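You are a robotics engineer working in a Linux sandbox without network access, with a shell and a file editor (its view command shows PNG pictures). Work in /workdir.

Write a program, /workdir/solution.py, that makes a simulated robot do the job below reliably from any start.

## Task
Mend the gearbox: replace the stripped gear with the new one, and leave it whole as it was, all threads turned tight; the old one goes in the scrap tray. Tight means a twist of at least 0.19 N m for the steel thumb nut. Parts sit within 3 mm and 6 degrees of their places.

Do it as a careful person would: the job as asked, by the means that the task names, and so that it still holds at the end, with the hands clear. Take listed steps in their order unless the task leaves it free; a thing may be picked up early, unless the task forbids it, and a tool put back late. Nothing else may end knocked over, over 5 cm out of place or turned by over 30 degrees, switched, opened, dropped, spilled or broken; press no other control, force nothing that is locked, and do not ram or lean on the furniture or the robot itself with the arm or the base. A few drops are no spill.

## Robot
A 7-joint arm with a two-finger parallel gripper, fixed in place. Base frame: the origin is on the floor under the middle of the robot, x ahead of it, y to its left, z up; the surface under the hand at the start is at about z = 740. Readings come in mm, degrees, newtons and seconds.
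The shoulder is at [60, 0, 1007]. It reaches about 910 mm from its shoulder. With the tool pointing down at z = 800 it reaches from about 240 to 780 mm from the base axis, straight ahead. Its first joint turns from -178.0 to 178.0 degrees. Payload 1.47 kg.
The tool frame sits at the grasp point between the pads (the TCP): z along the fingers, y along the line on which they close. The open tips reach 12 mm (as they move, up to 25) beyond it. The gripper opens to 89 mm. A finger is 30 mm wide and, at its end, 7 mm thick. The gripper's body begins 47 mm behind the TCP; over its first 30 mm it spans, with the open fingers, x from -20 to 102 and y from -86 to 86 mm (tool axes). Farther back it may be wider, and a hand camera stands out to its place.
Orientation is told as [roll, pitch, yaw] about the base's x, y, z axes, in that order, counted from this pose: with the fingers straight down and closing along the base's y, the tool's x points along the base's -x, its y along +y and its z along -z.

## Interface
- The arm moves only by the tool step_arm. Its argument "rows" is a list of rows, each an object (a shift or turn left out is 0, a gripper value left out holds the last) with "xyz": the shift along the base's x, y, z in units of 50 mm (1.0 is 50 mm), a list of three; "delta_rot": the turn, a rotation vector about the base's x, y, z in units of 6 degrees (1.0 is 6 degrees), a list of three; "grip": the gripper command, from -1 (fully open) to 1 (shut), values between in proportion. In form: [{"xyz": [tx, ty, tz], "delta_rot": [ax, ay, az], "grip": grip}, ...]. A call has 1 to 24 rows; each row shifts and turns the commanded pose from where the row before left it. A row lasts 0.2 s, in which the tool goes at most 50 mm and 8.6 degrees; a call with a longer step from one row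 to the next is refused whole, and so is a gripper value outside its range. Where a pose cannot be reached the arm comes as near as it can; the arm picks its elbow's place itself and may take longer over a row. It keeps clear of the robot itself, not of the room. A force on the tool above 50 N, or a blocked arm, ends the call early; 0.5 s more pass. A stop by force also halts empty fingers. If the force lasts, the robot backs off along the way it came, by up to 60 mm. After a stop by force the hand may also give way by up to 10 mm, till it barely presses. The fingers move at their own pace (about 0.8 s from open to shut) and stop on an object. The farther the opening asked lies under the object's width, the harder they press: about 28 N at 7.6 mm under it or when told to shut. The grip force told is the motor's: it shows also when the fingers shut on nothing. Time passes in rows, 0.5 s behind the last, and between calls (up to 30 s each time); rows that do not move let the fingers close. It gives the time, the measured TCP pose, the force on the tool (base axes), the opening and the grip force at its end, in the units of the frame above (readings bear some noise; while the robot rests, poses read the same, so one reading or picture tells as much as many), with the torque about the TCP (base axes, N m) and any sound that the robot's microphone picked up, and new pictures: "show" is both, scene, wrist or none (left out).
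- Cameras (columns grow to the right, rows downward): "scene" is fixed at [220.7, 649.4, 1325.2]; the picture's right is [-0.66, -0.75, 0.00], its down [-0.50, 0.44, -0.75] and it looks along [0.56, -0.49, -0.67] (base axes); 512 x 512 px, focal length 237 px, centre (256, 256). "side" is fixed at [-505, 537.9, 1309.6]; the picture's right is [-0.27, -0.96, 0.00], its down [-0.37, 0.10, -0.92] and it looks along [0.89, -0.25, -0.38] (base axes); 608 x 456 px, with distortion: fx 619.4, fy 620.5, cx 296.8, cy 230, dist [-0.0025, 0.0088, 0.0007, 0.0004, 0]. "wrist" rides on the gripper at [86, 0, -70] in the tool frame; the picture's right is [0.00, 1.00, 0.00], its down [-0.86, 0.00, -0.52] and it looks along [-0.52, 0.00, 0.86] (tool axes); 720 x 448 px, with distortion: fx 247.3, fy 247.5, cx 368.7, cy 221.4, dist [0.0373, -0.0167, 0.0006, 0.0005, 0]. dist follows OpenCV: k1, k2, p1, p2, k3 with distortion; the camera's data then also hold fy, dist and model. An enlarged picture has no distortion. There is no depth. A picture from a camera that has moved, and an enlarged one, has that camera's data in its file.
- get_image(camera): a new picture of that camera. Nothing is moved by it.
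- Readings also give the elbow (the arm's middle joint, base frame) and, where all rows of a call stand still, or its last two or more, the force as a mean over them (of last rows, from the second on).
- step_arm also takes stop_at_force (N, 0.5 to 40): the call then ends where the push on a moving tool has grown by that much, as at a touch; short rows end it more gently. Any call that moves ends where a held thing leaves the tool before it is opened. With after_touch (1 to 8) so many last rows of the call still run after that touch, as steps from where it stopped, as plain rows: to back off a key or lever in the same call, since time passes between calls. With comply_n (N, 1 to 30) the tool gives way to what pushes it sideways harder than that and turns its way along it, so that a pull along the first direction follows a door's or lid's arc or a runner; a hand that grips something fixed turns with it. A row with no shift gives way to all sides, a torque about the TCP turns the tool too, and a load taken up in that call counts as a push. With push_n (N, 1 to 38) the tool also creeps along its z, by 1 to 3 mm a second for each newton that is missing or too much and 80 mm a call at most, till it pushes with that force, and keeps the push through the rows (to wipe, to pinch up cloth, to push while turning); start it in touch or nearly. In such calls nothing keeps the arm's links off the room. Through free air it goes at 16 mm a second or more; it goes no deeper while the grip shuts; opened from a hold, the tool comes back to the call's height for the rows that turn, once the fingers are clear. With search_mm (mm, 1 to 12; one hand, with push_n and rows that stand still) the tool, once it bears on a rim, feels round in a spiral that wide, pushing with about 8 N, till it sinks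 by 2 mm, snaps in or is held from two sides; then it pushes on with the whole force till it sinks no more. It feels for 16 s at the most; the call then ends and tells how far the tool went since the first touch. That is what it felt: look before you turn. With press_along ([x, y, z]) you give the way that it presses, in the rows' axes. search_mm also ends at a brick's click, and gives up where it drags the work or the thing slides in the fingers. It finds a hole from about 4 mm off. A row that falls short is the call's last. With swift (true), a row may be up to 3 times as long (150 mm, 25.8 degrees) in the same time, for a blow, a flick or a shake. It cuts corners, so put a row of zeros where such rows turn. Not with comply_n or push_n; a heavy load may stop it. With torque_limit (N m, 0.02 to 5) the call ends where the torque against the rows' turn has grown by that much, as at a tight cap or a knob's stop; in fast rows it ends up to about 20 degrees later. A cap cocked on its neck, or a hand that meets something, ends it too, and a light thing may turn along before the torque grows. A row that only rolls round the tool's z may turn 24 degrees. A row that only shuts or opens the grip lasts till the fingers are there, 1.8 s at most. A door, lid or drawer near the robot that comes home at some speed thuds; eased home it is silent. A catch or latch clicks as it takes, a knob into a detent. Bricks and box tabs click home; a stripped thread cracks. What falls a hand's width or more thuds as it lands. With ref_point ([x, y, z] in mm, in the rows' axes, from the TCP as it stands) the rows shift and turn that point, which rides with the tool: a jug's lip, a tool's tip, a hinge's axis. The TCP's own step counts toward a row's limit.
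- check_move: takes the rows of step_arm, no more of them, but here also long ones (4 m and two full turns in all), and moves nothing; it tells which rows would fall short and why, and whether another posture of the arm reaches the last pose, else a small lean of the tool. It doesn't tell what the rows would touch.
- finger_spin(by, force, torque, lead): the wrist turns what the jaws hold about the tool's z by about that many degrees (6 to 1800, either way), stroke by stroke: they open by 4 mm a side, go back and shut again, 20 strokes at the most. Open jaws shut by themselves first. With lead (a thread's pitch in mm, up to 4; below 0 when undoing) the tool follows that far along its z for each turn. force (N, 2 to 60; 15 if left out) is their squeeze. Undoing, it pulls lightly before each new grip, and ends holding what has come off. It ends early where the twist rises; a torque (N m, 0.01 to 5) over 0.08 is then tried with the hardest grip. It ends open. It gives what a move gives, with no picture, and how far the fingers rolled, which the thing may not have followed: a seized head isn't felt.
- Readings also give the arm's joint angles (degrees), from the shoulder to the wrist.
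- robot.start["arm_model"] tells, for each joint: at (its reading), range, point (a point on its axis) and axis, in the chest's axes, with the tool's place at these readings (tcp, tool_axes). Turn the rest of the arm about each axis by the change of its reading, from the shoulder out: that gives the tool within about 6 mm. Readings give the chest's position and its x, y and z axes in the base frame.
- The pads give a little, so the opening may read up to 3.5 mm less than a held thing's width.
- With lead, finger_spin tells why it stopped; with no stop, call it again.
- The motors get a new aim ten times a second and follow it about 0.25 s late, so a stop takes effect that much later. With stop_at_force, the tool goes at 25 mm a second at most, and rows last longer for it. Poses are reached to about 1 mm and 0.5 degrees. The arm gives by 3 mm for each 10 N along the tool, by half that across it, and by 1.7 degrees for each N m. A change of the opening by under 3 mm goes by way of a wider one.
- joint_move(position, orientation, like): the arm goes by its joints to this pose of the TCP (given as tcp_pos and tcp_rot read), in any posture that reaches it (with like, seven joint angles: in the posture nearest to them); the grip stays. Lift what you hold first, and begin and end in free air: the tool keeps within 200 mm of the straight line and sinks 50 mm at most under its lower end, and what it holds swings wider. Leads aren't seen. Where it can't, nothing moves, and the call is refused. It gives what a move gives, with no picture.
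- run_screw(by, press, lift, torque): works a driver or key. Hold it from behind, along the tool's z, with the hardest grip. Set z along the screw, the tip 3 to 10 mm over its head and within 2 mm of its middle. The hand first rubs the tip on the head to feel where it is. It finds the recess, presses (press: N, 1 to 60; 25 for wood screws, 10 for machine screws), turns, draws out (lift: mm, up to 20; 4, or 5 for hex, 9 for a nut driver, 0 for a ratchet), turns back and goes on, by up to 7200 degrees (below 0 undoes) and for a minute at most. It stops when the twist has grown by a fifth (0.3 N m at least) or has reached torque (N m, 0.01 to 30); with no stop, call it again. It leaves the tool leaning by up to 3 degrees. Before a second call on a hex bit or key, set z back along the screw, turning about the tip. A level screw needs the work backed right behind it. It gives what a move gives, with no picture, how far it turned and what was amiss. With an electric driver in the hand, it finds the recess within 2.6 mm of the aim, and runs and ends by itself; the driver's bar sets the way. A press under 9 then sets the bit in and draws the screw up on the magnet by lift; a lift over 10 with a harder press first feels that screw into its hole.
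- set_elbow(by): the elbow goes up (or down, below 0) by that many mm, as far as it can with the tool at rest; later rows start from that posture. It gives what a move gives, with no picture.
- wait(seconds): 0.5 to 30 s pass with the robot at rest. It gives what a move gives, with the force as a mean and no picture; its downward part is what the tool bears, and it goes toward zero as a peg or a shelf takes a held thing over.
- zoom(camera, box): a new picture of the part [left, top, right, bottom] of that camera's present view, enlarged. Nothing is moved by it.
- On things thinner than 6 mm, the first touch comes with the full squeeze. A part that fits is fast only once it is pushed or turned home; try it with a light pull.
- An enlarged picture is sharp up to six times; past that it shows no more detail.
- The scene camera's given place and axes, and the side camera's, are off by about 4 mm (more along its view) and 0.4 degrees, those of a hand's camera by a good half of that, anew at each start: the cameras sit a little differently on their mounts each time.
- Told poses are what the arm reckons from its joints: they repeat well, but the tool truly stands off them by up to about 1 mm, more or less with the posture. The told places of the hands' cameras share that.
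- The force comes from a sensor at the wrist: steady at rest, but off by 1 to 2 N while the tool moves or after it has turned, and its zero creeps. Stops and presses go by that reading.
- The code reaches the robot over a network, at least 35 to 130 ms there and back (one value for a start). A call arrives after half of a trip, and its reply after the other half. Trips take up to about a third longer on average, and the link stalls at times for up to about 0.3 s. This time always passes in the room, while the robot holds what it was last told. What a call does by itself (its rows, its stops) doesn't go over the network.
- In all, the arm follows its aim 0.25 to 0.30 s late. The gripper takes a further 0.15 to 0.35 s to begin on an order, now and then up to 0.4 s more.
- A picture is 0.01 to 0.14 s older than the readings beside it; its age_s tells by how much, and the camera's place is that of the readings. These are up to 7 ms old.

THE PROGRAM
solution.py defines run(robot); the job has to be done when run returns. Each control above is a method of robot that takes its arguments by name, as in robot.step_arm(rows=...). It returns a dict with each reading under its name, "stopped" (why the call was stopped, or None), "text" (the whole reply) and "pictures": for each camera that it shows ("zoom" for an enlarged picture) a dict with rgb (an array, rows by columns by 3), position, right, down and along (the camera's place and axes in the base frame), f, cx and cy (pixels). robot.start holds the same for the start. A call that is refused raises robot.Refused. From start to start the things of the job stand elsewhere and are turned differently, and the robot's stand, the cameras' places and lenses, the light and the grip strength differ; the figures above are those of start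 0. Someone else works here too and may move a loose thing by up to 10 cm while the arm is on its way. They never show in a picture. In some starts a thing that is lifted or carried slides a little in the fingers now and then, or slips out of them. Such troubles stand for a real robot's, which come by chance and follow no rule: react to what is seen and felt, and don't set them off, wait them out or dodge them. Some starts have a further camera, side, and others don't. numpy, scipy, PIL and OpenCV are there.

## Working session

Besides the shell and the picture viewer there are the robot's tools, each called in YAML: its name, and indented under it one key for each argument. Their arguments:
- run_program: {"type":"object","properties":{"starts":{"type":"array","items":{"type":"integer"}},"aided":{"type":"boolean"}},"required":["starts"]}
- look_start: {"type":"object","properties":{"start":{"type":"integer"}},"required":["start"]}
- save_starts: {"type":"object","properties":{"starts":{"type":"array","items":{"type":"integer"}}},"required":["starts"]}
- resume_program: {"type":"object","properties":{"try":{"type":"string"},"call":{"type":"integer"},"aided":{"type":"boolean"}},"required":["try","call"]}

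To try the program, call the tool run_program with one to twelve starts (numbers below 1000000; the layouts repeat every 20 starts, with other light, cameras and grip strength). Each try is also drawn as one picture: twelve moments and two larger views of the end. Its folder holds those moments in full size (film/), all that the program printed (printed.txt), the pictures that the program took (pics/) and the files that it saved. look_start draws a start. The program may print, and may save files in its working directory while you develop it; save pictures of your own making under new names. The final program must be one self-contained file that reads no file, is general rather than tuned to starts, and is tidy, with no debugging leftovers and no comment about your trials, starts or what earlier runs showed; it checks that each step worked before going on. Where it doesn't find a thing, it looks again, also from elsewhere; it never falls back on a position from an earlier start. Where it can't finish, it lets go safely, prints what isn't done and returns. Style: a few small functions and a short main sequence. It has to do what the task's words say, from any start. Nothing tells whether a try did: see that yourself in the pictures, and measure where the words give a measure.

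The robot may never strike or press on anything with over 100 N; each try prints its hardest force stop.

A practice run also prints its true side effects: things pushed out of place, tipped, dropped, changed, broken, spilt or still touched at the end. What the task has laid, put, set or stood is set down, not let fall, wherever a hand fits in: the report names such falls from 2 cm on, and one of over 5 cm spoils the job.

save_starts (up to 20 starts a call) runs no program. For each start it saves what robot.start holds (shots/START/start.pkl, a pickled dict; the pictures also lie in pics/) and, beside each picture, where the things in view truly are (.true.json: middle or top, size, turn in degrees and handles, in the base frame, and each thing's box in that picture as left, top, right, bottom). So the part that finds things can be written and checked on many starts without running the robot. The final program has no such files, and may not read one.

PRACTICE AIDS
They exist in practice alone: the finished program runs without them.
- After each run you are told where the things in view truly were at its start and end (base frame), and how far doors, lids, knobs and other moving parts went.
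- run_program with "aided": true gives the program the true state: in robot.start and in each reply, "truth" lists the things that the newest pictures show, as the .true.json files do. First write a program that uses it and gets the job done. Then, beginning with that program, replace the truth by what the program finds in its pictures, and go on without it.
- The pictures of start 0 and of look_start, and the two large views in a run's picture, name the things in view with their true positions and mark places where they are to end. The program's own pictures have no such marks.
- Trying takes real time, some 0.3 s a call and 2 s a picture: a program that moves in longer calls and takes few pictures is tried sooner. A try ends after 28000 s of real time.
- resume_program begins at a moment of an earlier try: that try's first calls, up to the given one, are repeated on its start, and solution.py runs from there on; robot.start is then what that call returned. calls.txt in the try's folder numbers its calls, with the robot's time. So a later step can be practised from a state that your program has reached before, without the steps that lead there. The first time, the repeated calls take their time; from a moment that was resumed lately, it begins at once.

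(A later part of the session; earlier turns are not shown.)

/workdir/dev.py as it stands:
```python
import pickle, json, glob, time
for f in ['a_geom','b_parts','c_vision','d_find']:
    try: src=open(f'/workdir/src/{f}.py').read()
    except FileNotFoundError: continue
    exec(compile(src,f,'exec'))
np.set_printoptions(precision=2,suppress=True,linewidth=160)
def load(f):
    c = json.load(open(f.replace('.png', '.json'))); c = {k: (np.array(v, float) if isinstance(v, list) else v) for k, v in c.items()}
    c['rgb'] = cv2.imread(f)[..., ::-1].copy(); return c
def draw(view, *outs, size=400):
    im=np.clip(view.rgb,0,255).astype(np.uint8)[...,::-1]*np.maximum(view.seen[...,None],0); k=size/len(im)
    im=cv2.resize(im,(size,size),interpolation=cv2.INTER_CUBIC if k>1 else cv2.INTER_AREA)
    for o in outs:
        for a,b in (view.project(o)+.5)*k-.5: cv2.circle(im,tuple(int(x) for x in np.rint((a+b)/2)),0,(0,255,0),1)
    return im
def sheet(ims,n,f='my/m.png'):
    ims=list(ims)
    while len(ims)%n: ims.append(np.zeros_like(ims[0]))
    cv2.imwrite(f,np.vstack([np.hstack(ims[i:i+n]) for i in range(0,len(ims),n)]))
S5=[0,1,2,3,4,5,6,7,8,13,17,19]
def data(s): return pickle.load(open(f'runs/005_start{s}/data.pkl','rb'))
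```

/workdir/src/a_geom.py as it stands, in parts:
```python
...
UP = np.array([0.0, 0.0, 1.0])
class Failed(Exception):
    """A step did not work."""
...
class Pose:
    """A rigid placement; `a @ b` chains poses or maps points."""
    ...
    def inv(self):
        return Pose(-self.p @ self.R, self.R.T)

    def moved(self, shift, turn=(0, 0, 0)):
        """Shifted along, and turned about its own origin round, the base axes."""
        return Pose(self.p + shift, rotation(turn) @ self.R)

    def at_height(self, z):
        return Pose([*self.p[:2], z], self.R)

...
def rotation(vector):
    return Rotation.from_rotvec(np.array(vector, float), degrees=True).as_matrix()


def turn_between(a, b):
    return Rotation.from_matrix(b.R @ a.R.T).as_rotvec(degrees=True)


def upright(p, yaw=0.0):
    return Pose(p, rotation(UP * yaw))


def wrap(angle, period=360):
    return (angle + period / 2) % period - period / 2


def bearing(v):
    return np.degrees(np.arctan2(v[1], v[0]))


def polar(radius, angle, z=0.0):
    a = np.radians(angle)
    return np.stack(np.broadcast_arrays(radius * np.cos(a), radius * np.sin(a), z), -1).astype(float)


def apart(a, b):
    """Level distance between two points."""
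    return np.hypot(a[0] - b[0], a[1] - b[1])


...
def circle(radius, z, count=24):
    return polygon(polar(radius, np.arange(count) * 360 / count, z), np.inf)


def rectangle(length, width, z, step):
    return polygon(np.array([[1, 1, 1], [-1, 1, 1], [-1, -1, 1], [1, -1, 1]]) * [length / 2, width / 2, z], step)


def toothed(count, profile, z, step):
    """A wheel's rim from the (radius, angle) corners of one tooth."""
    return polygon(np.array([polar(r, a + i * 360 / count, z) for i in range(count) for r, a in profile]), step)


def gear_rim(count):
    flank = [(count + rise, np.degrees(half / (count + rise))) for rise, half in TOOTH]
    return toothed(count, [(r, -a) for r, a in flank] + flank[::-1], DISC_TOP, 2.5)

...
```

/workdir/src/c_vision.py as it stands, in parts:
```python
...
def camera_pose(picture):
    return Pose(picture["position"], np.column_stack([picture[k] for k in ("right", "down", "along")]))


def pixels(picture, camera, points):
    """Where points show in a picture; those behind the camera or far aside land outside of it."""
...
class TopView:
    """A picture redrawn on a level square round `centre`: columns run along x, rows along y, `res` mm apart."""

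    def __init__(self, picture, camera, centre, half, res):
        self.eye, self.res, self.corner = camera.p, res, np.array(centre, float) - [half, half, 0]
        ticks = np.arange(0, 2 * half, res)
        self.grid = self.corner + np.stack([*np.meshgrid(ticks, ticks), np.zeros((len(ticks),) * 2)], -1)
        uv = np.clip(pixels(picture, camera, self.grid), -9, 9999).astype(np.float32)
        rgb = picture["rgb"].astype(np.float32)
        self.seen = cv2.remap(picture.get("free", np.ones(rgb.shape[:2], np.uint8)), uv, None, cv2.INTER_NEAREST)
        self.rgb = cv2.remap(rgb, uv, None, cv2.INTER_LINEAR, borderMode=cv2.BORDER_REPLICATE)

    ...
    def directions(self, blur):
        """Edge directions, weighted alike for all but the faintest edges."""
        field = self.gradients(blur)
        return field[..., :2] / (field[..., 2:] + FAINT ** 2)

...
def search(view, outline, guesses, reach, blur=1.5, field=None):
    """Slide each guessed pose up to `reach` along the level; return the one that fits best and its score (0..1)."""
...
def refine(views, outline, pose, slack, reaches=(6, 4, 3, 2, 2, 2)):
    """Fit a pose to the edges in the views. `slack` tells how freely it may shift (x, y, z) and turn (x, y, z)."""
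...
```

```bash
cd /workdir; python3 - <<'E'
s=open('src/a_geom.py').read()
s=s[:s.index('def gear_rim')].rstrip()+'\n'
open('src/a_geom.py','w').write(s)
E
cat > src/b_parts.py <<'E'
# ---------------------------------------------------------------- the parts and the hand

def gear_rim(count):
    flank = [(count + rise, np.degrees(half / (count + rise))) for rise, half in ((-2.3, 1.57), (-0.44, 1.6), (1.86, 0.65))]
    return toothed(count, [(r, -a) for r, a in flank] + flank[::-1], 8, 2.5)


GEAR_BORE = circle(2.7, 17, 20)
GEAR_OUT = np.concatenate([gear_rim(20), circle(7.1, 17), GEAR_BORE])
NUT_BORE = circle(3.3, 14, 24)
NUT_OUT = np.concatenate([circle(11.85, 14, 36), NUT_BORE])
PLATE = rectangle(160, 54, 4, 5)
STUDS = [Pose([x, 0, 4]) for x in (-69, 69)]
CLOSED_BOX = np.concatenate([PLATE] + [stud @ circle(12, 14) for stud in STUDS])
MAT_SIZE = 560, 245
SHOULDER = np.array([60.0, 0.0, 1007.0])
BENCH = 750


def tip_reach(opening):
    """How far the finger tips stand beyond the TCP."""
    return np.interp(opening, [14, 24, 32, 43, 60, 89], [25.2, 24.9, 24.5, 23.6, 20.8, 12])


def hand_mask(picture, mount, opening):
    """1 for the pixels that the hand leaves free."""
    free = np.ones(picture["rgb"].shape[:2], np.uint8)
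    inner, tip = opening / 2 - 3, tip_reach(opening) + 3
    finger = [(x, y, z) for x in (-18, 18) for y, z in ((inner, tip), (inner + 14, tip), (inner, -47), (90, -47))]
    body = [(x, y, -45) for x in (30, 60) for y in (-70, 70)]
    for corners in (finger, np.multiply(finger, [1, -1, 1]), body):
        cv2.fillConvexPoly(free, cv2.convexHull(pixels(picture, mount, corners).astype(np.int32)), 0)
    return free
E
cat > src/d_find.py <<'E'
def disc(view, diameter):
    return cv2.getStructuringElement(cv2.MORPH_ELLIPSE, (int(diameter / view.res) | 1,) * 2)


def stands_out(view, image, size):
    """How much `image` exceeds its surroundings in patches narrower than `size`."""
    patches = cv2.morphologyEx(image.astype(np.float32), cv2.MORPH_TOPHAT, disc(view, size))
    return cv2.GaussianBlur(patches * view.seen, (0, 0), size / view.res / 7)


def logs(view):
    return np.moveaxis(np.log(cv2.GaussianBlur(view.rgb, (0, 0), 1) + 15), 2, 0)


def dark_patch(view):
    r, g, b = logs(view)
    return np.minimum(stands_out(view, -g, 170), 2 * stands_out(view, b - g, 170))


def white_patch(view):
    r, g, b = logs(view)
    return np.minimum(stands_out(view, b, 56), 2 * stands_out(view, b - r, 56))


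def grey_patch(view):
    r, g, b = logs(view)
    return stands_out(view, b - r, 40)


def orange_patch(view):
    r, g, b = logs(view)
    return stands_out(view, np.minimum(r - g, g - b), 130)


def peaks(views, patch, count=5):
    """The places within the arm's reach where a kind of patch shows best in all the views."""
    maps = np.array([patch(view) for view in views])
    score = np.sqrt(maps).sum(0) / (sum(cv2.blur(view.seen.astype(float), (9, 9)) for view in views) + 1)
    grid = views[0].grid
    score[np.linalg.norm((grid - SHOULDER)[..., :2], axis=2) > 850] = 0
    found = []
    for _ in range(count):
        found.append(grid.reshape(-1, 3)[score.argmax()])
        score[np.linalg.norm(grid - found[-1], axis=2) < 45] = 0
    return found
E
cat > t5.py <<'E'
from dev import *
def tool(st): return Pose(st['tcp_pos'],Rotation.from_euler('xyz',st['tcp_rot'],degrees=True).as_matrix()@np.diag([-1,1,-1]))
def masked(st,pic): return dict(pic,free=hand_mask(pic,tool(st).inv()@camera_pose(pic),st['gripper_width']))
def truth(s):
    return {t['name']:t for f in glob.glob(f'shots/{s}/pics/*.true.json') for t in json.load(open(f))['things']}
if __name__=='__main__':
  for cams in (('scene','wrist','side'),('scene','wrist')):
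    o=[]
    for s in range(20):
        st=pickle.load(open(f'shots/{s}/start.pkl','rb')); P=st['pictures']; P['wrist']=masked(st,P['wrist']); t0=time.time()
        vs=[TopView(P[k],camera_pose(P[k]),[60,0,790],850,6) for k in cams]
        pk=peaks(vs,dark_patch); c=truth(s)['gear cover']['centre']
        o.append(int(apart(pk[0],c)))
    print(cams,o,time.time()-t0)
  ims=[]
  for s in S5:
    d=data(s); T=d['truth']; c=np.array(T['gear cover']['centre']); t0=time.time()
    pics=[masked(*x) for x in d['over']]
    v=TopView(pics[0],camera_pose(pics[0]),[*c[:2],812],240,1.5)
    p,q=search(v,CLOSED_BOX,[upright([*c[:2],806],a) for a in range(0,180,2)],120,1.5)
    p,q2=refine([v],CLOSED_BOX,p,[3,3,5,0,0,3],(3,2,2)); t1=time.time()
    vs=[TopView(x,camera_pose(x),[*c[:2],751],480,2) for x in pics]
    f=sum(v.directions(1.5) for v in vs)/np.maximum(sum(v.seen for v in vs),1)[...,None]
    m,qm=search(vs[0],rectangle(560,245,0,15),[upright([*c[:2],751],a) for a in range(0,180,1)],160,field=f); t2=time.time()
    gv=[TopView(x,camera_pose(x),[*c[:2],760],480,2) for x in pics]
    g=peaks(gv,white_patch,3); t3=time.time(); tr=peaks(gv,orange_patch,1)
    print(s,'box %.2f %.2f'%(q,q2),p.p-c+9*UP,'%.1f'%wrap(p.yaw-T['gear cover']['yaw'],180),'mat %.2f'%qm,(m.p-T['brown work mat']['centre'])[:2],round(wrap(m.yaw-T['brown work mat']['yaw'],180)),'gear',[int(apart(x,T['new gear']['centre'])) for x in g],'tray',int(apart(tr[0],T['scrap']['top'])),np.diff([t0,t1,t2,t3,time.time()]))
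    if s in (1,7): ims+=[draw(vs[k],m@rectangle(560,245,0,3),size=400) for k in (0,2)]
  sheet(ims,4)
E
python3 t5.py
```

```text
('scene', 'wrist', 'side') [14, 398, 21, 401, 76, 19, 37, 24, 46, 414, 28, 21, 13, 18, 12, 8, 22, 25, 338, 22] 0.06543660163879395
('scene', 'wrist') [6, 398, 21, 413, 395, 11, 413, 7, 420, 414, 7, 12, 2, 18, 16, 8, 14, 20, 353, 34] 0.043890953063964844
0 box 0.71 0.66 [ 1.75  1.27 -4.98] -0.3 mat 0.51 [2. 2.] 1 gear [2, 375, 249] tray 13 [0.31 0.64 0.23 0.34]
1 box 0.83 0.83 [ 1.66 -0.98 -3.88] 0.0 mat 0.46 [ 0. -2.] 1 gear [5, 338, 291] tray 27 [0.27 0.57 0.2  0.33]
2 box 0.75 0.71 [-0.44 -0.31  1.94] 0.1 mat 0.48 [1. 1.] -1 gear [123, 142, 109] tray 14 [0.28 0.53 0.19 0.33]
3 box 0.81 0.83 [-4.4   3.65  0.9 ] -0.3 mat 0.47 [ 1. -1.] 0 gear [1, 289, 193] tray 41 [0.28 0.55 0.2  0.33]
4 box 0.67 0.65 [ 0.65 -2.36 -1.07] -0.1 mat 0.42 [-50. -55.] -3 gear [114, 3, 297] tray 23 [0.27 0.52 0.2  0.34]
5 box 0.81 0.81 [ 2.32 -2.89 -4.21] 0.2 mat 0.44 [-1. -1.] 0 gear [349, 212, 0] tray 31 [0.29 0.53 0.21 0.35]
6 box 0.81 0.84 [ 1.61 -2.41 -2.38] -0.2 mat 0.52 [0. 1.] 0 gear [132, 109, 4] tray 10 [0.27 0.56 0.21 0.34]
7 box 0.78 0.75 [ 0.62 -1.06 -0.39] 0.2 mat 0.65 [-18. -20.] -2 gear [103, 273, 4] tray 43 [0.28 0.55 0.21 0.35]
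8 box 0.79 0.74 [-2.71  0.41 -2.02] 0.2 mat 0.42 [-140.   50.] -1 gear [2, 360, 420] tray 24 [0.3  0.56 0.2  0.33]
13 box 0.82 0.83 [ 0.05  1.88 -0.9 ] -0.4 mat 0.47 [-41. -40.] 0 gear [2, 196, 218] tray 20 [0.27 0.53 0.19 0.32]
17 box 0.81 0.83 [ 1.85 -2.07 -0.78] -0.1 mat 0.54 [ 0. -2.] 1 gear [1, 199, 345] tray 12 [0.27 0.5  0.19 0.31]
19 box 0.74 0.69 [-0.3  -1.55 -1.9 ] -0.3 mat 0.54 [-2.  0.] 0 gear [301, 179, 1] tray 9 [0.27 0.52 0.19 0.32]
```

View /workdir/my/m.png

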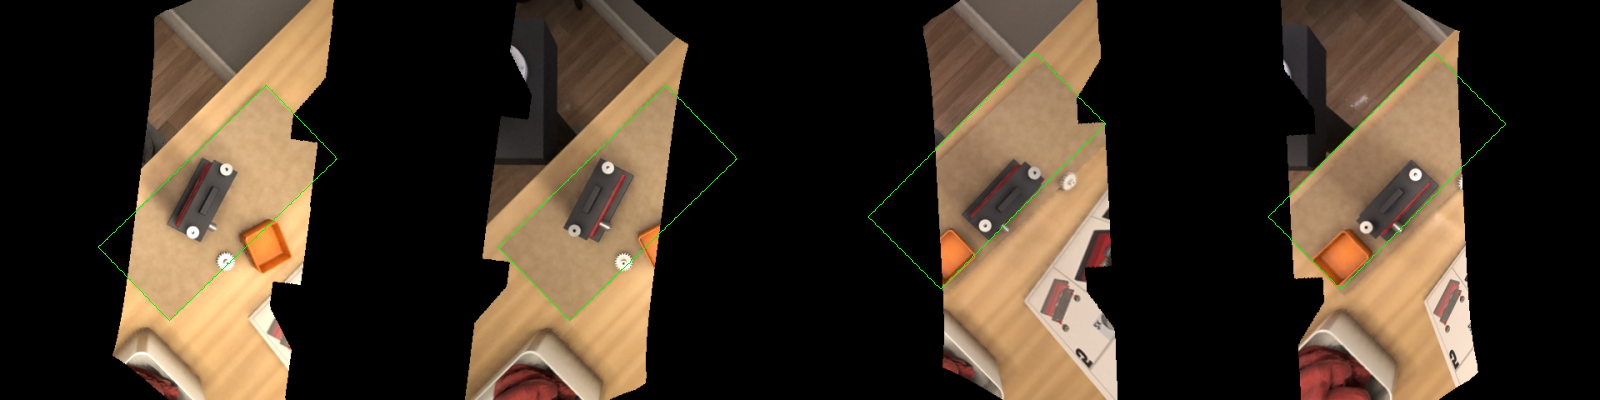

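```bash
cd /workdir; sed -i 's/for x in (30, 60) for y in (-70, 70)/for x in (-20, 30) for y in (-70, 70)/' src/b_parts.py; cat > t6.py <<'E'
from t5 import *
import warnings; warnings.simplefilter('ignore')
ims=[]
for s in (1,3,4,7,8,13):
    d=data(s); T=d['truth']; c=np.array(T['gear cover']['centre'])
    pics=[masked(*x) for x in d['over']]
    vs=[TopView(x,camera_pose(x),[*c[:2],751],450,3) for x in pics]
    L=np.nanmedian([np.where(v.seen,logs(v),np.nan) for v in vs],0)
    dist=np.linalg.norm(vs[0].grid[...,:2]-c[:2],axis=2); ring=(dist>105)&(dist<140)
    ref=np.nanmedian(L[:,ring],1); L=np.nan_to_num(L-ref[:,None,None])
    ims.append(np.clip(np.dstack([L[2]-L[0]]*3)*400+128,0,255).astype(np.uint8))
for s in (1,3,4,8,9,18):
    st=pickle.load(open(f'shots/{s}/start.pkl','rb')); P=st['pictures']; P['wrist']=masked(st,P['wrist'])
    vs=[TopView(P[k],camera_pose(P[k]),[450,200,790],600,6) for k in ('scene','wrist')]
    pk=peaks(vs,dark_patch); ims.append(draw(vs[0],Pose(pk[0])@circle(40,0,100),Pose(pk[1])@circle(20,0,100),size=300))
sheet(ims,6)
E
python3 t6.py
```

```text
(no output)
```

View /workdir/my/m.png

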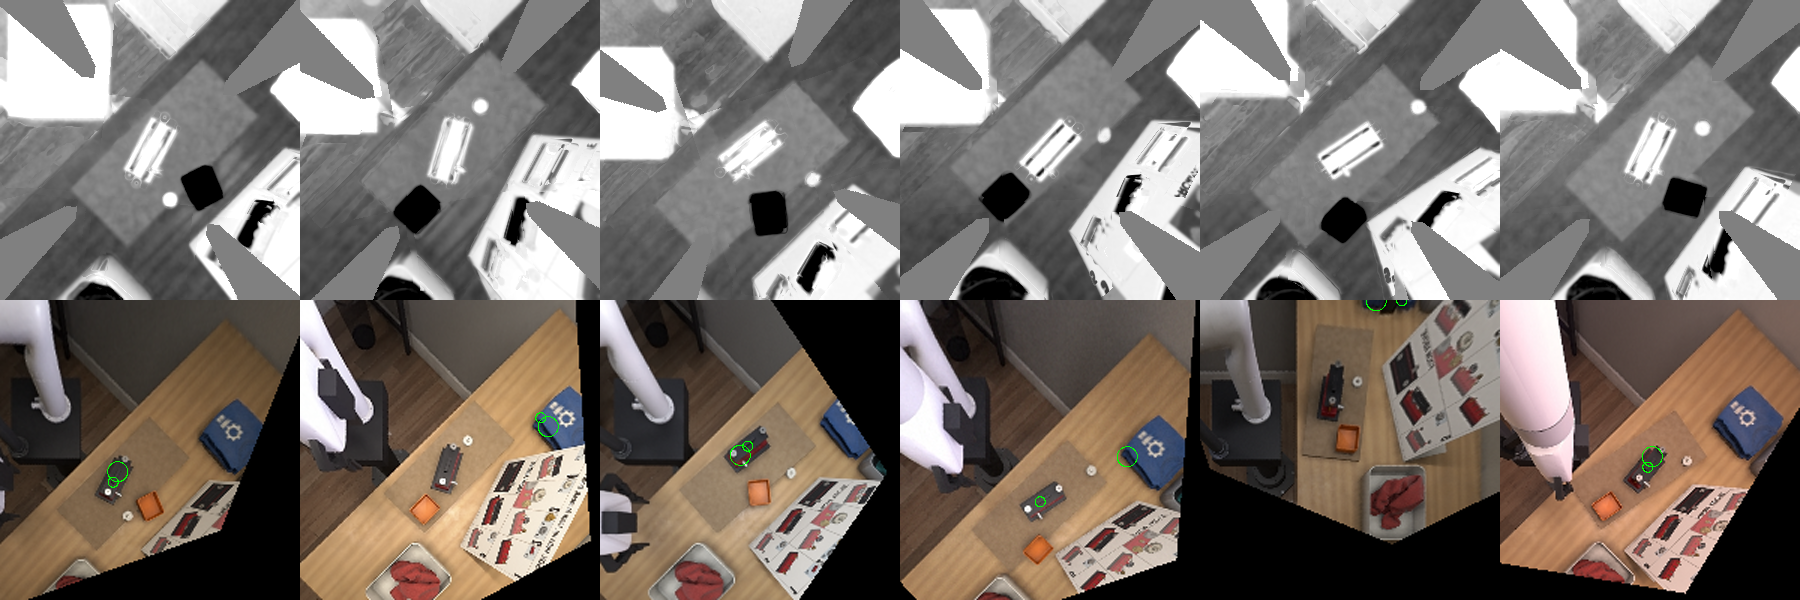

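```bash
cd /workdir; cat > src/d_find.py <<'E'
# ---------------------------------------------------------------- the bench as a whole

def disc(diameter):
    return cv2.getStructuringElement(cv2.MORPH_ELLIPSE, (int(diameter / MAP_RES) | 1,) * 2)


def smoothed(image, mm):
    return cv2.GaussianBlur(image.astype(np.float32), (0, 0), mm / MAP_RES)


def stands_out(image, size):
    """How much a map exceeds its surroundings in patches narrower than `size`."""
    return cv2.morphologyEx(image.astype(np.float32), cv2.MORPH_TOPHAT, disc(size))


def logs(view):
    return np.moveaxis(np.log(cv2.GaussianBlur(view.rgb, (0, 0), 0.8) + 15), 2, 0)


def best_places(grid, score, count, spacing, reach):
    score = np.where(np.linalg.norm((grid - SHOULDER)[..., :2], axis=2) < reach, score, 0)
    places = []
    while len(places) < count and score.max() > 0:
        places.append(grid.reshape(-1, 3)[score.argmax()])
        score[np.linalg.norm(grid - places[-1], axis=2) < spacing] = 0
    return places


def gearbox_hints(pictures):
    """Places where the pictures show a dark grey or red thing of the gearbox's size on a brown ground."""
    views = [TopView(picture, [*SHOULDER[:2], BENCH + 40], 780, MAP_RES) for picture in pictures]
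    score = 0
    for view in views:
        r, g, b = logs(view)
        dark = np.minimum(stands_out(-g, 170), 2 * stands_out(b - g, 170))
        score = score + smoothed(np.minimum(dark, 0.6) * (b - r < 0.3) * view.seen, 25)
    return best_places(views[0].grid, score / (1 + sum(view.seen for view in views)), 3, 200, REACH)


class Bench:
    """A map of the bench from several pictures: where the mat lies, and where things stand."""

    def __init__(self, pictures, centre):
        views = [TopView(picture, centre, 480, MAP_RES) for picture in pictures]
        self.grid, self.z = views[0].grid, centre[2]
        colours = np.ma.median(np.ma.array([logs(v) for v in views], mask=[[v.seen == 0] * 3 for v in views]), 0)
        ring = abs(np.linalg.norm(self.grid - centre, axis=2) - 120) < 20
        r, g, b = (colours - np.ma.median(colours[:, ring], 1)[:, None, None]).filled(0)
        self.grey, self.light, self.orange = b - r, g, np.minimum(r - g, g - b)
        self.taken = ((self.grey > 0.13) | (r - g > 0.2) | colours.mask[0]).astype(np.uint8)
        self.tall = cv2.morphologyEx(self.taken, cv2.MORPH_OPEN, disc(65))
        self.mat = self.find_mat()

    def cells(self, points):
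        return np.clip(np.rint((points - self.grid[0, 0])[..., :2] / MAP_RES), 0, len(self.grid) - 1).astype(np.int32)

    def area(self, points, margin=0):
        """The mask of the convex hull of some points."""
        mask = np.zeros(self.grid.shape[:2], np.uint8)
        cv2.fillConvexPoly(mask, cv2.convexHull(self.cells(points).reshape(-1, 2)), 1)
        return cv2.dilate(mask, disc(2 * margin))

    def find_mat(self):
        """The mat is the rectangle that is greyer inside its edge than the wood is outside."""
        grey = np.clip(self.grey, -0.3, 0.03)
        step = np.clip(grey - smoothed(grey, 9), -0.03, 0.03) * (cv2.dilate(self.taken, disc(15)) == 0)
        middle, outline = self.grid[len(self.grid) // 2, len(self.grid) // 2], rectangle(*MAT_SIZE, 0, np.inf)
        fits = []
        for yaw in np.arange(0, 180, 1.5):
            shape = self.area(upright(middle, yaw) @ outline)
            score = cv2.filter2D(step.astype(np.float32), -1, shape - smoothed(shape, 6)) * shape
            fits.append((score.max(), upright(self.grid.reshape(-1, 3)[score.argmax()], yaw)))
        self.mat_pose = max(fits, key=lambda fit: fit[0])[1]
        return self.area(max(fits, key=lambda fit: fit[0])[1] @ outline)

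    def spots(self, width, count):
        """Places where something grey or white, about `width` across, lies on the mat or the wood."""
        patch = stands_out(self.grey, width + 25)
        patch = np.minimum(patch, 0.35) * (self.grey - patch < 0.12)
        return best_places(self.grid, smoothed(patch, width / 4) - smoothed(patch, width), count, width, REACH + 150)

    def tray(self):
        """The middle of the orange tray, or None."""
        mask = cv2.morphologyEx((self.orange > 0.22).astype(np.uint8), cv2.MORPH_CLOSE, disc(50))
        _, _, stats, middles = cv2.connectedComponentsWithStats(cv2.morphologyEx(mask, cv2.MORPH_OPEN, disc(60)))
        sizes = abs(np.log(stats[:, cv2.CC_STAT_AREA] * MAP_RES ** 2 / np.prod(TRAY_SIZE)))
        return self.grid[0, 0] + [*middles[sizes.argmin()] * MAP_RES, 0] if sizes.min() < 0.6 else None
E
python3 - <<'E'
s=open('src/c_vision.py').read()
s=s.replace("def __init__(self, picture, camera, centre, half, res):\n","def __init__(self, picture, centre, half, res):\n        camera = picture.get(\"camera\") or camera_pose(picture)\n")
open('src/c_vision.py','w').write(s)
s=open('src/b_parts.py').read().replace("BENCH = 750\n","BENCH = 750\nREACH = 715\nMAP_RES = 3\nTRAY_SIZE = 100, 85\n"); open('src/b_parts.py','w').write(s)
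s=open('t5.py').read(); s=s[:s.index("if __name__")]+'''
if __name__=='__main__':
  for cams in (('scene','wrist','side'),('scene','wrist')):
    o=[]
    for s in range(20):
        st=pickle.load(open(f'shots/{s}/start.pkl','rb')); P=st['pictures']; P['wrist']=masked(st,P['wrist']); t0=time.time()
        pk=gearbox_hints([P[k] for k in cams]); c=truth(s)['gear cover']['centre']
        o.append(int(apart(pk[0],c)))
    print(cams,o,time.time()-t0)
  ims=[]
  for s in S5:
    d=data(s); T=d['truth']; c=np.array(T['gear cover']['centre']); t0=time.time()
    B=Bench([masked(*x) for x in d['over']],np.array([*c[:2],751])); m=B.mat_pose
    print(s,'mat',(m.p-T['brown work mat']['centre'])[:2],round(wrap(m.yaw-T['brown work mat']['yaw'],180)),'gear',[int(apart(x,T['new gear']['centre'])) for x in B.spots(43,3)],'tray',B.tray() is not None and int(apart(B.tray(),T['scrap']['top'])),'%.1f'%(time.time()-t0))
    ims.append(np.dstack([B.mat,B.taken,B.tall]).astype(np.uint8)[30:-30,30:-30]*200)
  sheet(ims,6)
'''
open('t5.py','w').write(s)
E
python3 t5.py
```

```text
('scene', 'wrist', 'side') [19, 38, 19, 28, 28, 17, 29, 15, 25, 19, 16, 22, 18, 20, 16, 34, 24, 19, 43, 21] 0.46547675132751465
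('scene', 'wrist') [15, 40, 17, 15, 61, 11, 27, 6, 11, 19, 8, 18, 9, 14, 20, 34, 18, 18, 50, 28] 0.33571767807006836
0 mat [-2.  5.] 0 gear [696, 4, 387] tray 11 0.9
1 mat [0. 1.] 0 gear [438, 1, 170] tray 9 0.9
2 mat [ 3. -2.] 0 gear [1, 466, 544] tray 14 0.9
3 mat [-8.  3.] 0 gear [3, 331, 667] tray 12 0.9
4 mat [1. 1.] 0 gear [706, 492, 2] tray 14 0.9
5 mat [37. 55.] 2 gear [4, 452, 723] tray False 0.8
6 mat [-1.  3.] -2 gear [1, 597, 789] tray 14 0.8
7 mat [ 2. -2.] 0 gear [410, 618, 143] tray 13 0.8
8 mat [-5.  3.] 0 gear [455, 2, 339] tray 10 0.8
13 mat [-2. -1.] 0 gear [450, 2, 121] tray 9 0.8
17 mat [-1. -1.] 1 gear [2, 341, 652] tray 14 0.8
19 mat [-4.  2.] 0 gear [5, 447, 265] tray 14 0.8
```

View /workdir/my/m.png

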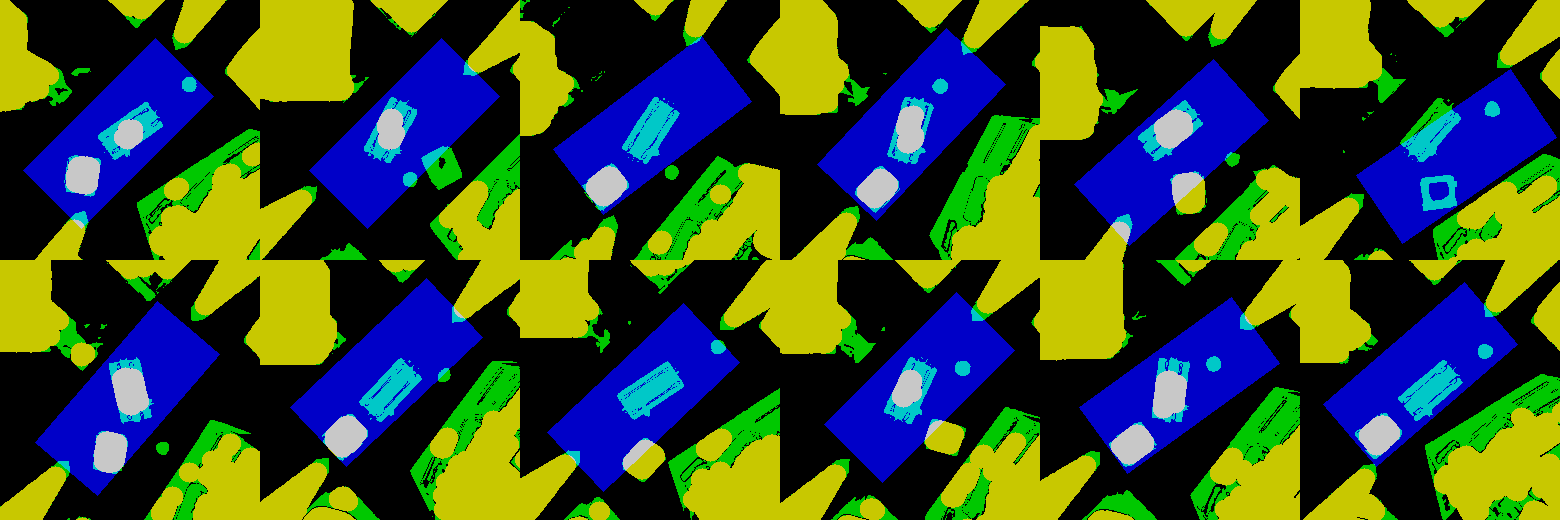

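```bash
cd /workdir; cat > t6.py <<'E'
from t5 import *
import warnings; warnings.simplefilter('ignore')
for s in S5:
    d=data(s); T=d['truth']; c=np.array(T['gear cover']['centre'])
    vs=[TopView(masked(*x),[*c[:2],751],450,3) for x in d['over']]
    L=np.nanmedian([np.where(v.seen,logs(v),np.nan) for v in vs],0)
    def at(p,r0,r1):
        dist=np.linalg.norm(vs[0].grid[...,:2]-p[:2],axis=2); return np.round(np.exp(np.nanmedian(L[:,(dist>=r0)&(dist<r1)],1))-15).astype(int)
    m=upright(T['brown work mat']['centre'],T['brown work mat']['yaw'])
    print(s,'mat',at(c,100,140),'wood',at(m@[310,0,0],0,20),at(m@[-310,0,0],0,20),'tray',at(np.array(T['scrap']['top']),0,20),'gear',at(np.array(T['new gear']['centre']),9,16),'floor',at(m@[200,-260,0],0,20))
E
python3 t6.py
```

```text
0 mat [169 131  96] wood [204 154 103] [218 162 109] tray [247 138  73] gear [231 212 190] floor [98 68 50]
1 mat [195 159 116] wood [-9223372036854775808 -9223372036854775808 -9223372036854775808] [231 177 117] tray [255 165  76] gear [251 248 236] floor [94 75 57]
2 mat [156 119  83] wood [184 135  86] [195 145  95] tray [219 118  49] gear [220 200 175] floor [96 75 64]
3 mat [179 142 106] wood [228 173 117] [219 167 115] tray [245 144  72] gear [235 223 210] floor [86 62 46]
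4 mat [165 143 115] wood [194 160 119] [216 180 133] tray [244 155  82] gear [226 226 218] floor [96 76 61]
5 mat [216 172 123] wood [240 184 123] [248 190 125] tray [255 177  86] gear [250 248 239] floor [135 117  98]
6 mat [154 124  90] wood [185 146  97] [-9223372036854775808 -9223372036854775808 -9223372036854775808] tray [227 122  53] gear [221 207 181] floor [92 68 51]
7 mat [164 130  98] wood [200 154 106] [217 166 117] tray [251 140  68] gear [217 198 178] floor [100  73  57]
8 mat [174 142 110] wood [212 166 118] [210 164 116] tray [252 137  56] gear [243 236 223] floor [93 69 54]
13 mat [147 119  93] wood [192 153 109] [191 152 108] tray [220 125  61] gear [223 216 205] floor [81 63 51]
17 mat [161 130  95] wood [181 140  92] [196 151 101] tray [242 132  54] gear [235 227 206] floor [90 76 67]
19 mat [151 120  90] wood [172 132  90] [202 157 113] tray [221 124  57] gear [215 201 183] floor [92 78 70]
```

```bash
cd /workdir; python3 - <<'E'
s=open('src/d_find.py').read()
a=s.index("        self.grey, self.light"); b=s.index("    def cells")
s=s[:a]+'''        self.grey, self.orange = b - r, np.minimum((r - b) / 2, g - b)
        taken = (self.grey > 0.13) | (self.orange > 0.14) | (r - g > 0.2) | colours.mask[0]
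        self.taken = cv2.morphologyEx(taken.astype(np.uint8), cv2.MORPH_CLOSE, disc(12))
        self.tall = cv2.morphologyEx(self.taken, cv2.MORPH_OPEN, disc(65))
        self.bare = (self.taken == 0) & (g > -0.35)
        self.mat = self.find_mat(centre)

'''+s[b:]
a=s.index("    def find_mat"); b=s.index("    def tray")
s=s[:a]+'''    def find_mat(self, centre):
        """The mat is the rectangle round `centre` that is greyer inside its edge than the wood is outside."""
        grey = np.clip(self.grey, -0.3, 0.03)
        step = np.clip(grey - smoothed(grey, 9), -0.03, 0.03) * cv2.erode(self.bare.astype(np.uint8), disc(15))
        fits = []
        for yaw in np.arange(0, 180, 1.5):
            shape = self.area(upright(centre, yaw) @ rectangle(*MAT_SIZE, 0, np.inf))
            score = cv2.filter2D(step.astype(np.float32), -1, shape - smoothed(shape, 6)) * cv2.erode(shape, disc(70))
            fits.append((score.max(), upright(self.grid.reshape(-1, 3)[score.argmax()], yaw)))
        return self.area(max(fits, key=lambda fit: fit[0])[1] @ rectangle(*MAT_SIZE, 0, np.inf))

    def spots(self, width, count):
        """Places where something grey or white, about `width` across, lies on the mat or the wood."""
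        inner, outer = disc(0.8 * width), disc(width + 50)
        score = cv2.filter2D(np.clip(self.grey / 0.2, 0, 1), -1, inner / inner.sum()) ** 2
        score *= cv2.filter2D(self.bare.astype(float), -1, outer / outer.sum())
        return best_places(self.grid, score * (score > 0.15), count, width, REACH + 150)

'''+s[b:].replace("self.orange > 0.22","self.orange > 0.14")
open('src/d_find.py','w').write(s)
s=open('t5.py').read()
s=s.replace("; m=B.mat_pose","; m=B.area(upright(T['brown work mat']['centre'],T['brown work mat']['yaw'])@rectangle(560,245,0,np.inf))").replace("(m.p-T['brown work mat']['centre'])[:2],round(wrap(m.yaw-T['brown work mat']['yaw'],180))","(cv2.distanceTransform(1-m,2,5)*B.mat).max()*3").replace("@np.diag([-1,1,-1])","")
open('t5.py','w').write(s)
s=open('src/b_parts.py').read()
s=s.replace("tip_reach(opening) + 3","-tip_reach(opening) - 3").replace("(inner, -47), (90, -47)","(inner, 47), (90, 47)").replace("(x, y, -45) for x in (-20, 30)","(x, y, 45) for x in (-30, 20)")
open('src/b_parts.py','w').write(s)
E
python3 t5.py | tail -12
cat > src/e_hand.py <<'E'
# ---------------------------------------------------------------- moving

def azimuth(p):
    return bearing(p - SHOULDER)


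def wrist_angle(pose):
    """The last joint's angle at a pose of the hand, with the elbow up."""
    return wrap(azimuth(pose.p) - 180 - pose.yaw)


def with_wrist(p, angle):
    return upright(p, azimuth(np.array(p)) - 180 - angle)


def lean_of(pose):
    return turn_between(upright(pose.p, pose.yaw), pose)


def row(shift=(0, 0, 0), turn=(0, 0, 0)):
    return {"xyz": [float(v) / 50 for v in shift], "delta_rot": [float(v) / 6 for v in turn]}


def grip_row(opening):
    return {"grip": float(np.clip(1 - opening / 44.4, -1, 1))}


def roll_rows(angle, rise=0.0, step=23.9):
    """Rows that turn the upright hand anticlockwise, as seen from above."""
    count = max(1, int(np.ceil(abs(angle) / step)))
    return [row(UP * rise / count, UP * angle / count)] * count


class Hand:
    """The gripper. Its frame lies in the TCP, with z up, y along the jaws' travel and the camera on the side of -x."""

    def __init__(self, robot):
        self.robot, self.now = robot, robot.start
        self.aim = self.pose
        self.lens = robot.start["pictures"]["wrist"]
        self.mount = self.pose.inv() @ camera_pose(self.lens)
        self.mount_error = Pose()

    @property
    def pose(self):
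        return Pose(self.now["tcp_pos"], Rotation.from_euler("xyz", self.now["tcp_rot"], degrees=True).as_matrix())

    @property
    def opening(self):
        return self.now["gripper_width"]

    @property
    def wrist(self):
        joint = self.now["joint angles"][6]
        return joint + wrap(wrist_angle(self.aim) - joint)

    def send(self, rows, **options):
        """Run rows and keep track of the commanded pose. Returns why they were stopped, or None."""
        for first in range(0, len(rows), 24):
            self.now = self.robot.step_arm(rows=rows[first:first + 24], **options)
            for done in rows[first:first + 24]:
                self.aim = self.aim.moved(np.multiply(done.get("xyz", 0), 50), np.multiply(done.get("delta_rot", 0 * UP), 6))
            miss = self.pose.p - self.aim.p
            if self.now["stopped"] or "push_n" in options:
                self.aim = self.aim.at_height(self.pose.p[2])
            if np.hypot(*miss[:2]) > 2 or np.linalg.norm(turn_between(self.aim, self.pose)) > 1.2:
                self.aim = self.pose
            if self.now["stopped"]:
                return self.now["stopped"]
        return None

    def path(self, goals, pace):
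        """Rows through the goals, turning the way that keeps the wrist off its end stop."""
        rows, here, wrist = [], self.aim, self.wrist
        for goal in goals:
            spin = wrap(azimuth(goal.p) - azimuth(here.p)) + wrist - wrist_angle(goal)
            lean, sway = lean_of(here), lean_of(goal) - lean_of(here)
            count = int(np.ceil(max(np.linalg.norm(goal.p - here.p) / pace, (abs(spin) + np.linalg.norm(sway)) / 8, 1)))
            poses = [upright(here.p, here.yaw + spin * t).moved((goal.p - here.p) * t, lean + sway * t)
                     for t in np.linspace(0, 1, count + 1)]
            rows += [row(b.p - a.p, turn_between(a, b)) for a, b in zip(poses, poses[1:])]
            here, wrist = goal, wrist_angle(goal)
        return rows

    def move(self, *goals, opening=None, pace=35):
        rows = self.path(goals, pace)
        if opening is not None:
            rows[0] = {**rows[0], **grip_row(opening)}
        self.send(rows + [row()])
        if np.linalg.norm(self.pose.p - goals[-1].p) > 6:
            self.aim = self.pose
            raise Failed("the arm did not get to its goal")

    def travel(self, goal, height, opening=None):
        """Go up to `height`, across, and down to the goal."""
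        height = max(height, min(self.aim.p[2], goal.p[2]))
        over = [within_reach(pose.at_height(height)) for pose in (self.aim, goal) if pose.p[2] < height - 1]
        self.move(*(over if apart(self.aim.p, goal.p) > 20 or abs(wrap(self.aim.yaw - goal.yaw)) > 25 else []), goal, opening=opening)

    def centre_on(self, goal):
        """Work off most of the joints' dead band."""
        for _ in range(3):
            if apart(self.pose.p, goal.p) > 0.45:
                self.send([row((goal.p - self.pose.p) * [0.6, 0.6, 0])])

    def feel(self, shift, force=4, pace=1.5):
        """Move gently until something resists; tells whether it did."""
        count = max(1, int(np.ceil(np.linalg.norm(shift) / pace)))
        return bool(self.send([row(np.divide(shift, count))] * count, stop_at_force=force))

    def grip(self, opening):
        self.send([grip_row(opening)])

    def raise_elbow(self, goal):
        """Go to a free pose in the plain posture, with the elbow up."""
        like = [float(azimuth(goal.p)), 0, 0, 105, 0, 75, float(wrist_angle(goal))]
        self.now = self.robot.joint_move(position=goal.p.tolist(), orientation=[0, 0, float(goal.yaw)], like=like)
        self.aim = goal if np.linalg.norm(self.pose.p - goal.p) < 3 else self.pose

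    def annotate(self, picture):
        """Add the camera's corrected pose and the part of the picture that the hand leaves free."""
        return dict(picture, camera=camera_pose(picture) @ self.mount_error,
                    free=hand_mask(picture, self.mount @ self.mount_error, self.opening))

    def look(self, points=None):
        """A picture from the hand's camera, enlarged to the given points; None if they are out of its view."""
        if points is None:
            return self.annotate(self.robot.get_image(camera="wrist")["pictures"]["wrist"])
        uv = pixels(self.lens, self.pose @ self.mount @ self.mount_error, points).reshape(-1, 2)
        size = np.array(self.lens["rgb"].shape[1::-1])
        middle, half = (uv.max(0) + uv.min(0)) / 2, np.maximum(np.ptp(uv, axis=0) / 2, size / 12)
        low, high = np.clip([middle - half, middle + half], 0, size).astype(int)
        if min(high - low) < 30:
            return None
        return self.annotate(self.robot.zoom(camera="wrist", box=low.tolist() + high.tolist())["pictures"]["zoom"])


def overreach(pose):
    """By how much the wrist would lie beyond the arm's length."""
    return np.linalg.norm(pose @ (UP * WRIST_HEIGHT) - polar(WRIST_OFFSET, azimuth(pose.p)) - SHOULDER) - ARM_LENGTH


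def within_reach(pose):
    """The pose, or if that is too far, the same place of the finger tips with the hand leaning back."""
    tips, leaned = pose @ (-20 * UP), pose
    for angle in range(1, 36):
        if overreach(leaned) > 0:
            leaned = Pose(tips, rotation(polar(angle, azimuth(pose.p) - 90)) @ pose.R) @ Pose(20 * UP)
    return leaned
E
cat > t7.py <<'E'
from dev import *
st=pickle.load(open('shots/0/start.pkl','rb')); m=st['arm_model']; P=np.array(m['point']); A=np.array(m['axis'])
print(np.linalg.norm(P[3]-P[1]),np.linalg.norm(P[4]-P[3]),P[6]-P[5],np.array(m['tcp'])-P[5])
d=data(6)
for st,_ in d['gear']:
    p=np.array(st['tcp_pos']); print(np.linalg.norm(p+246.7*UP-polar(76,bearing(p-SHOULDER))-SHOULDER),st['text'].split('\n')[9:11])
for s in range(20):
    st=pickle.load(open(f'shots/{s}/start.pkl','rb')); print(st['chest position'],end=' ')
E
python3 t7.py
```

```text
0 mat 6.5906997 gear [3, 385, 298] tray 11 0.9
1 mat 0.0 gear [5, 158, 652] tray 9 0.9
2 mat 4.2 gear [4, 147, 558] tray 15 1.0
3 mat 8.4 gear [9, 195, 428] tray 13 1.0
4 mat 3.0 gear [2, 466, 276] tray 16 1.0
5 mat 9.5907 gear [7, 420, 397] tray 9 1.0
6 mat 6.5906997 gear [4, 167, 672] tray 13 1.0
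7 mat 4.2 gear [3, 438, 297] tray 13 0.9
8 mat 8.4 gear [5, 350, 233] tray 9 0.9
13 mat 3.0 gear [6, 411, 419] tray 10 0.9
17 mat 6.5906997 gear [7, 720, 407] tray 14 0.9
19 mat 6.5906997 gear [10, 367, 326] tray 14 0.9
297.6197910085954 351.18691604329456 [ 57.7  49.5 -96.9] [  57.5   49.9 -246.7]
649.4516767715561 ['out of reach, approached as far as the arm can: row 1 (row 1: the arm is stretched; short by 18.0 mm and 0.0 degrees)', "joints allow a turn about the tool's z of: [300.0, -60.0]"]
649.3138043219524 ['out of reach, approached as far as the arm can: row 1 (row 1: the arm is stretched; short by 12.0 mm and 0.0 degrees)', "joints allow a turn about the tool's z of: [300.0, -50.0]"]
[-0.2, -0.1, 1006.9] [-0.0, -0.1, 1007.0] [0.1, -0.2, 1007.1] [-0.1, -0.2, 1006.9] [0.0, 0.2, 1007.0] [-0.1, -0.2, 1006.9] [-0.1, 0.1, 1007.2] [0.1, 0.0, 1007.0] [-0.0, 0.1, 1006.9] [-0.0, -0.1, 1006.9] [0.0, -0.1, 1007.0] [-0.1, -0.0, 1006.8] [-0.1, -0.1, 1007.0] [0.0, -0.1, 1007.1] [0.1, 0.1, 1006.9] [-0.1, -0.1, 1007.0] [0.1, 0.1, 1007.0] [-0.2, -0.1, 1007.0] [0.1, -0.1, 1007.0] [-0.0, -0.0, 1007.1] 
```

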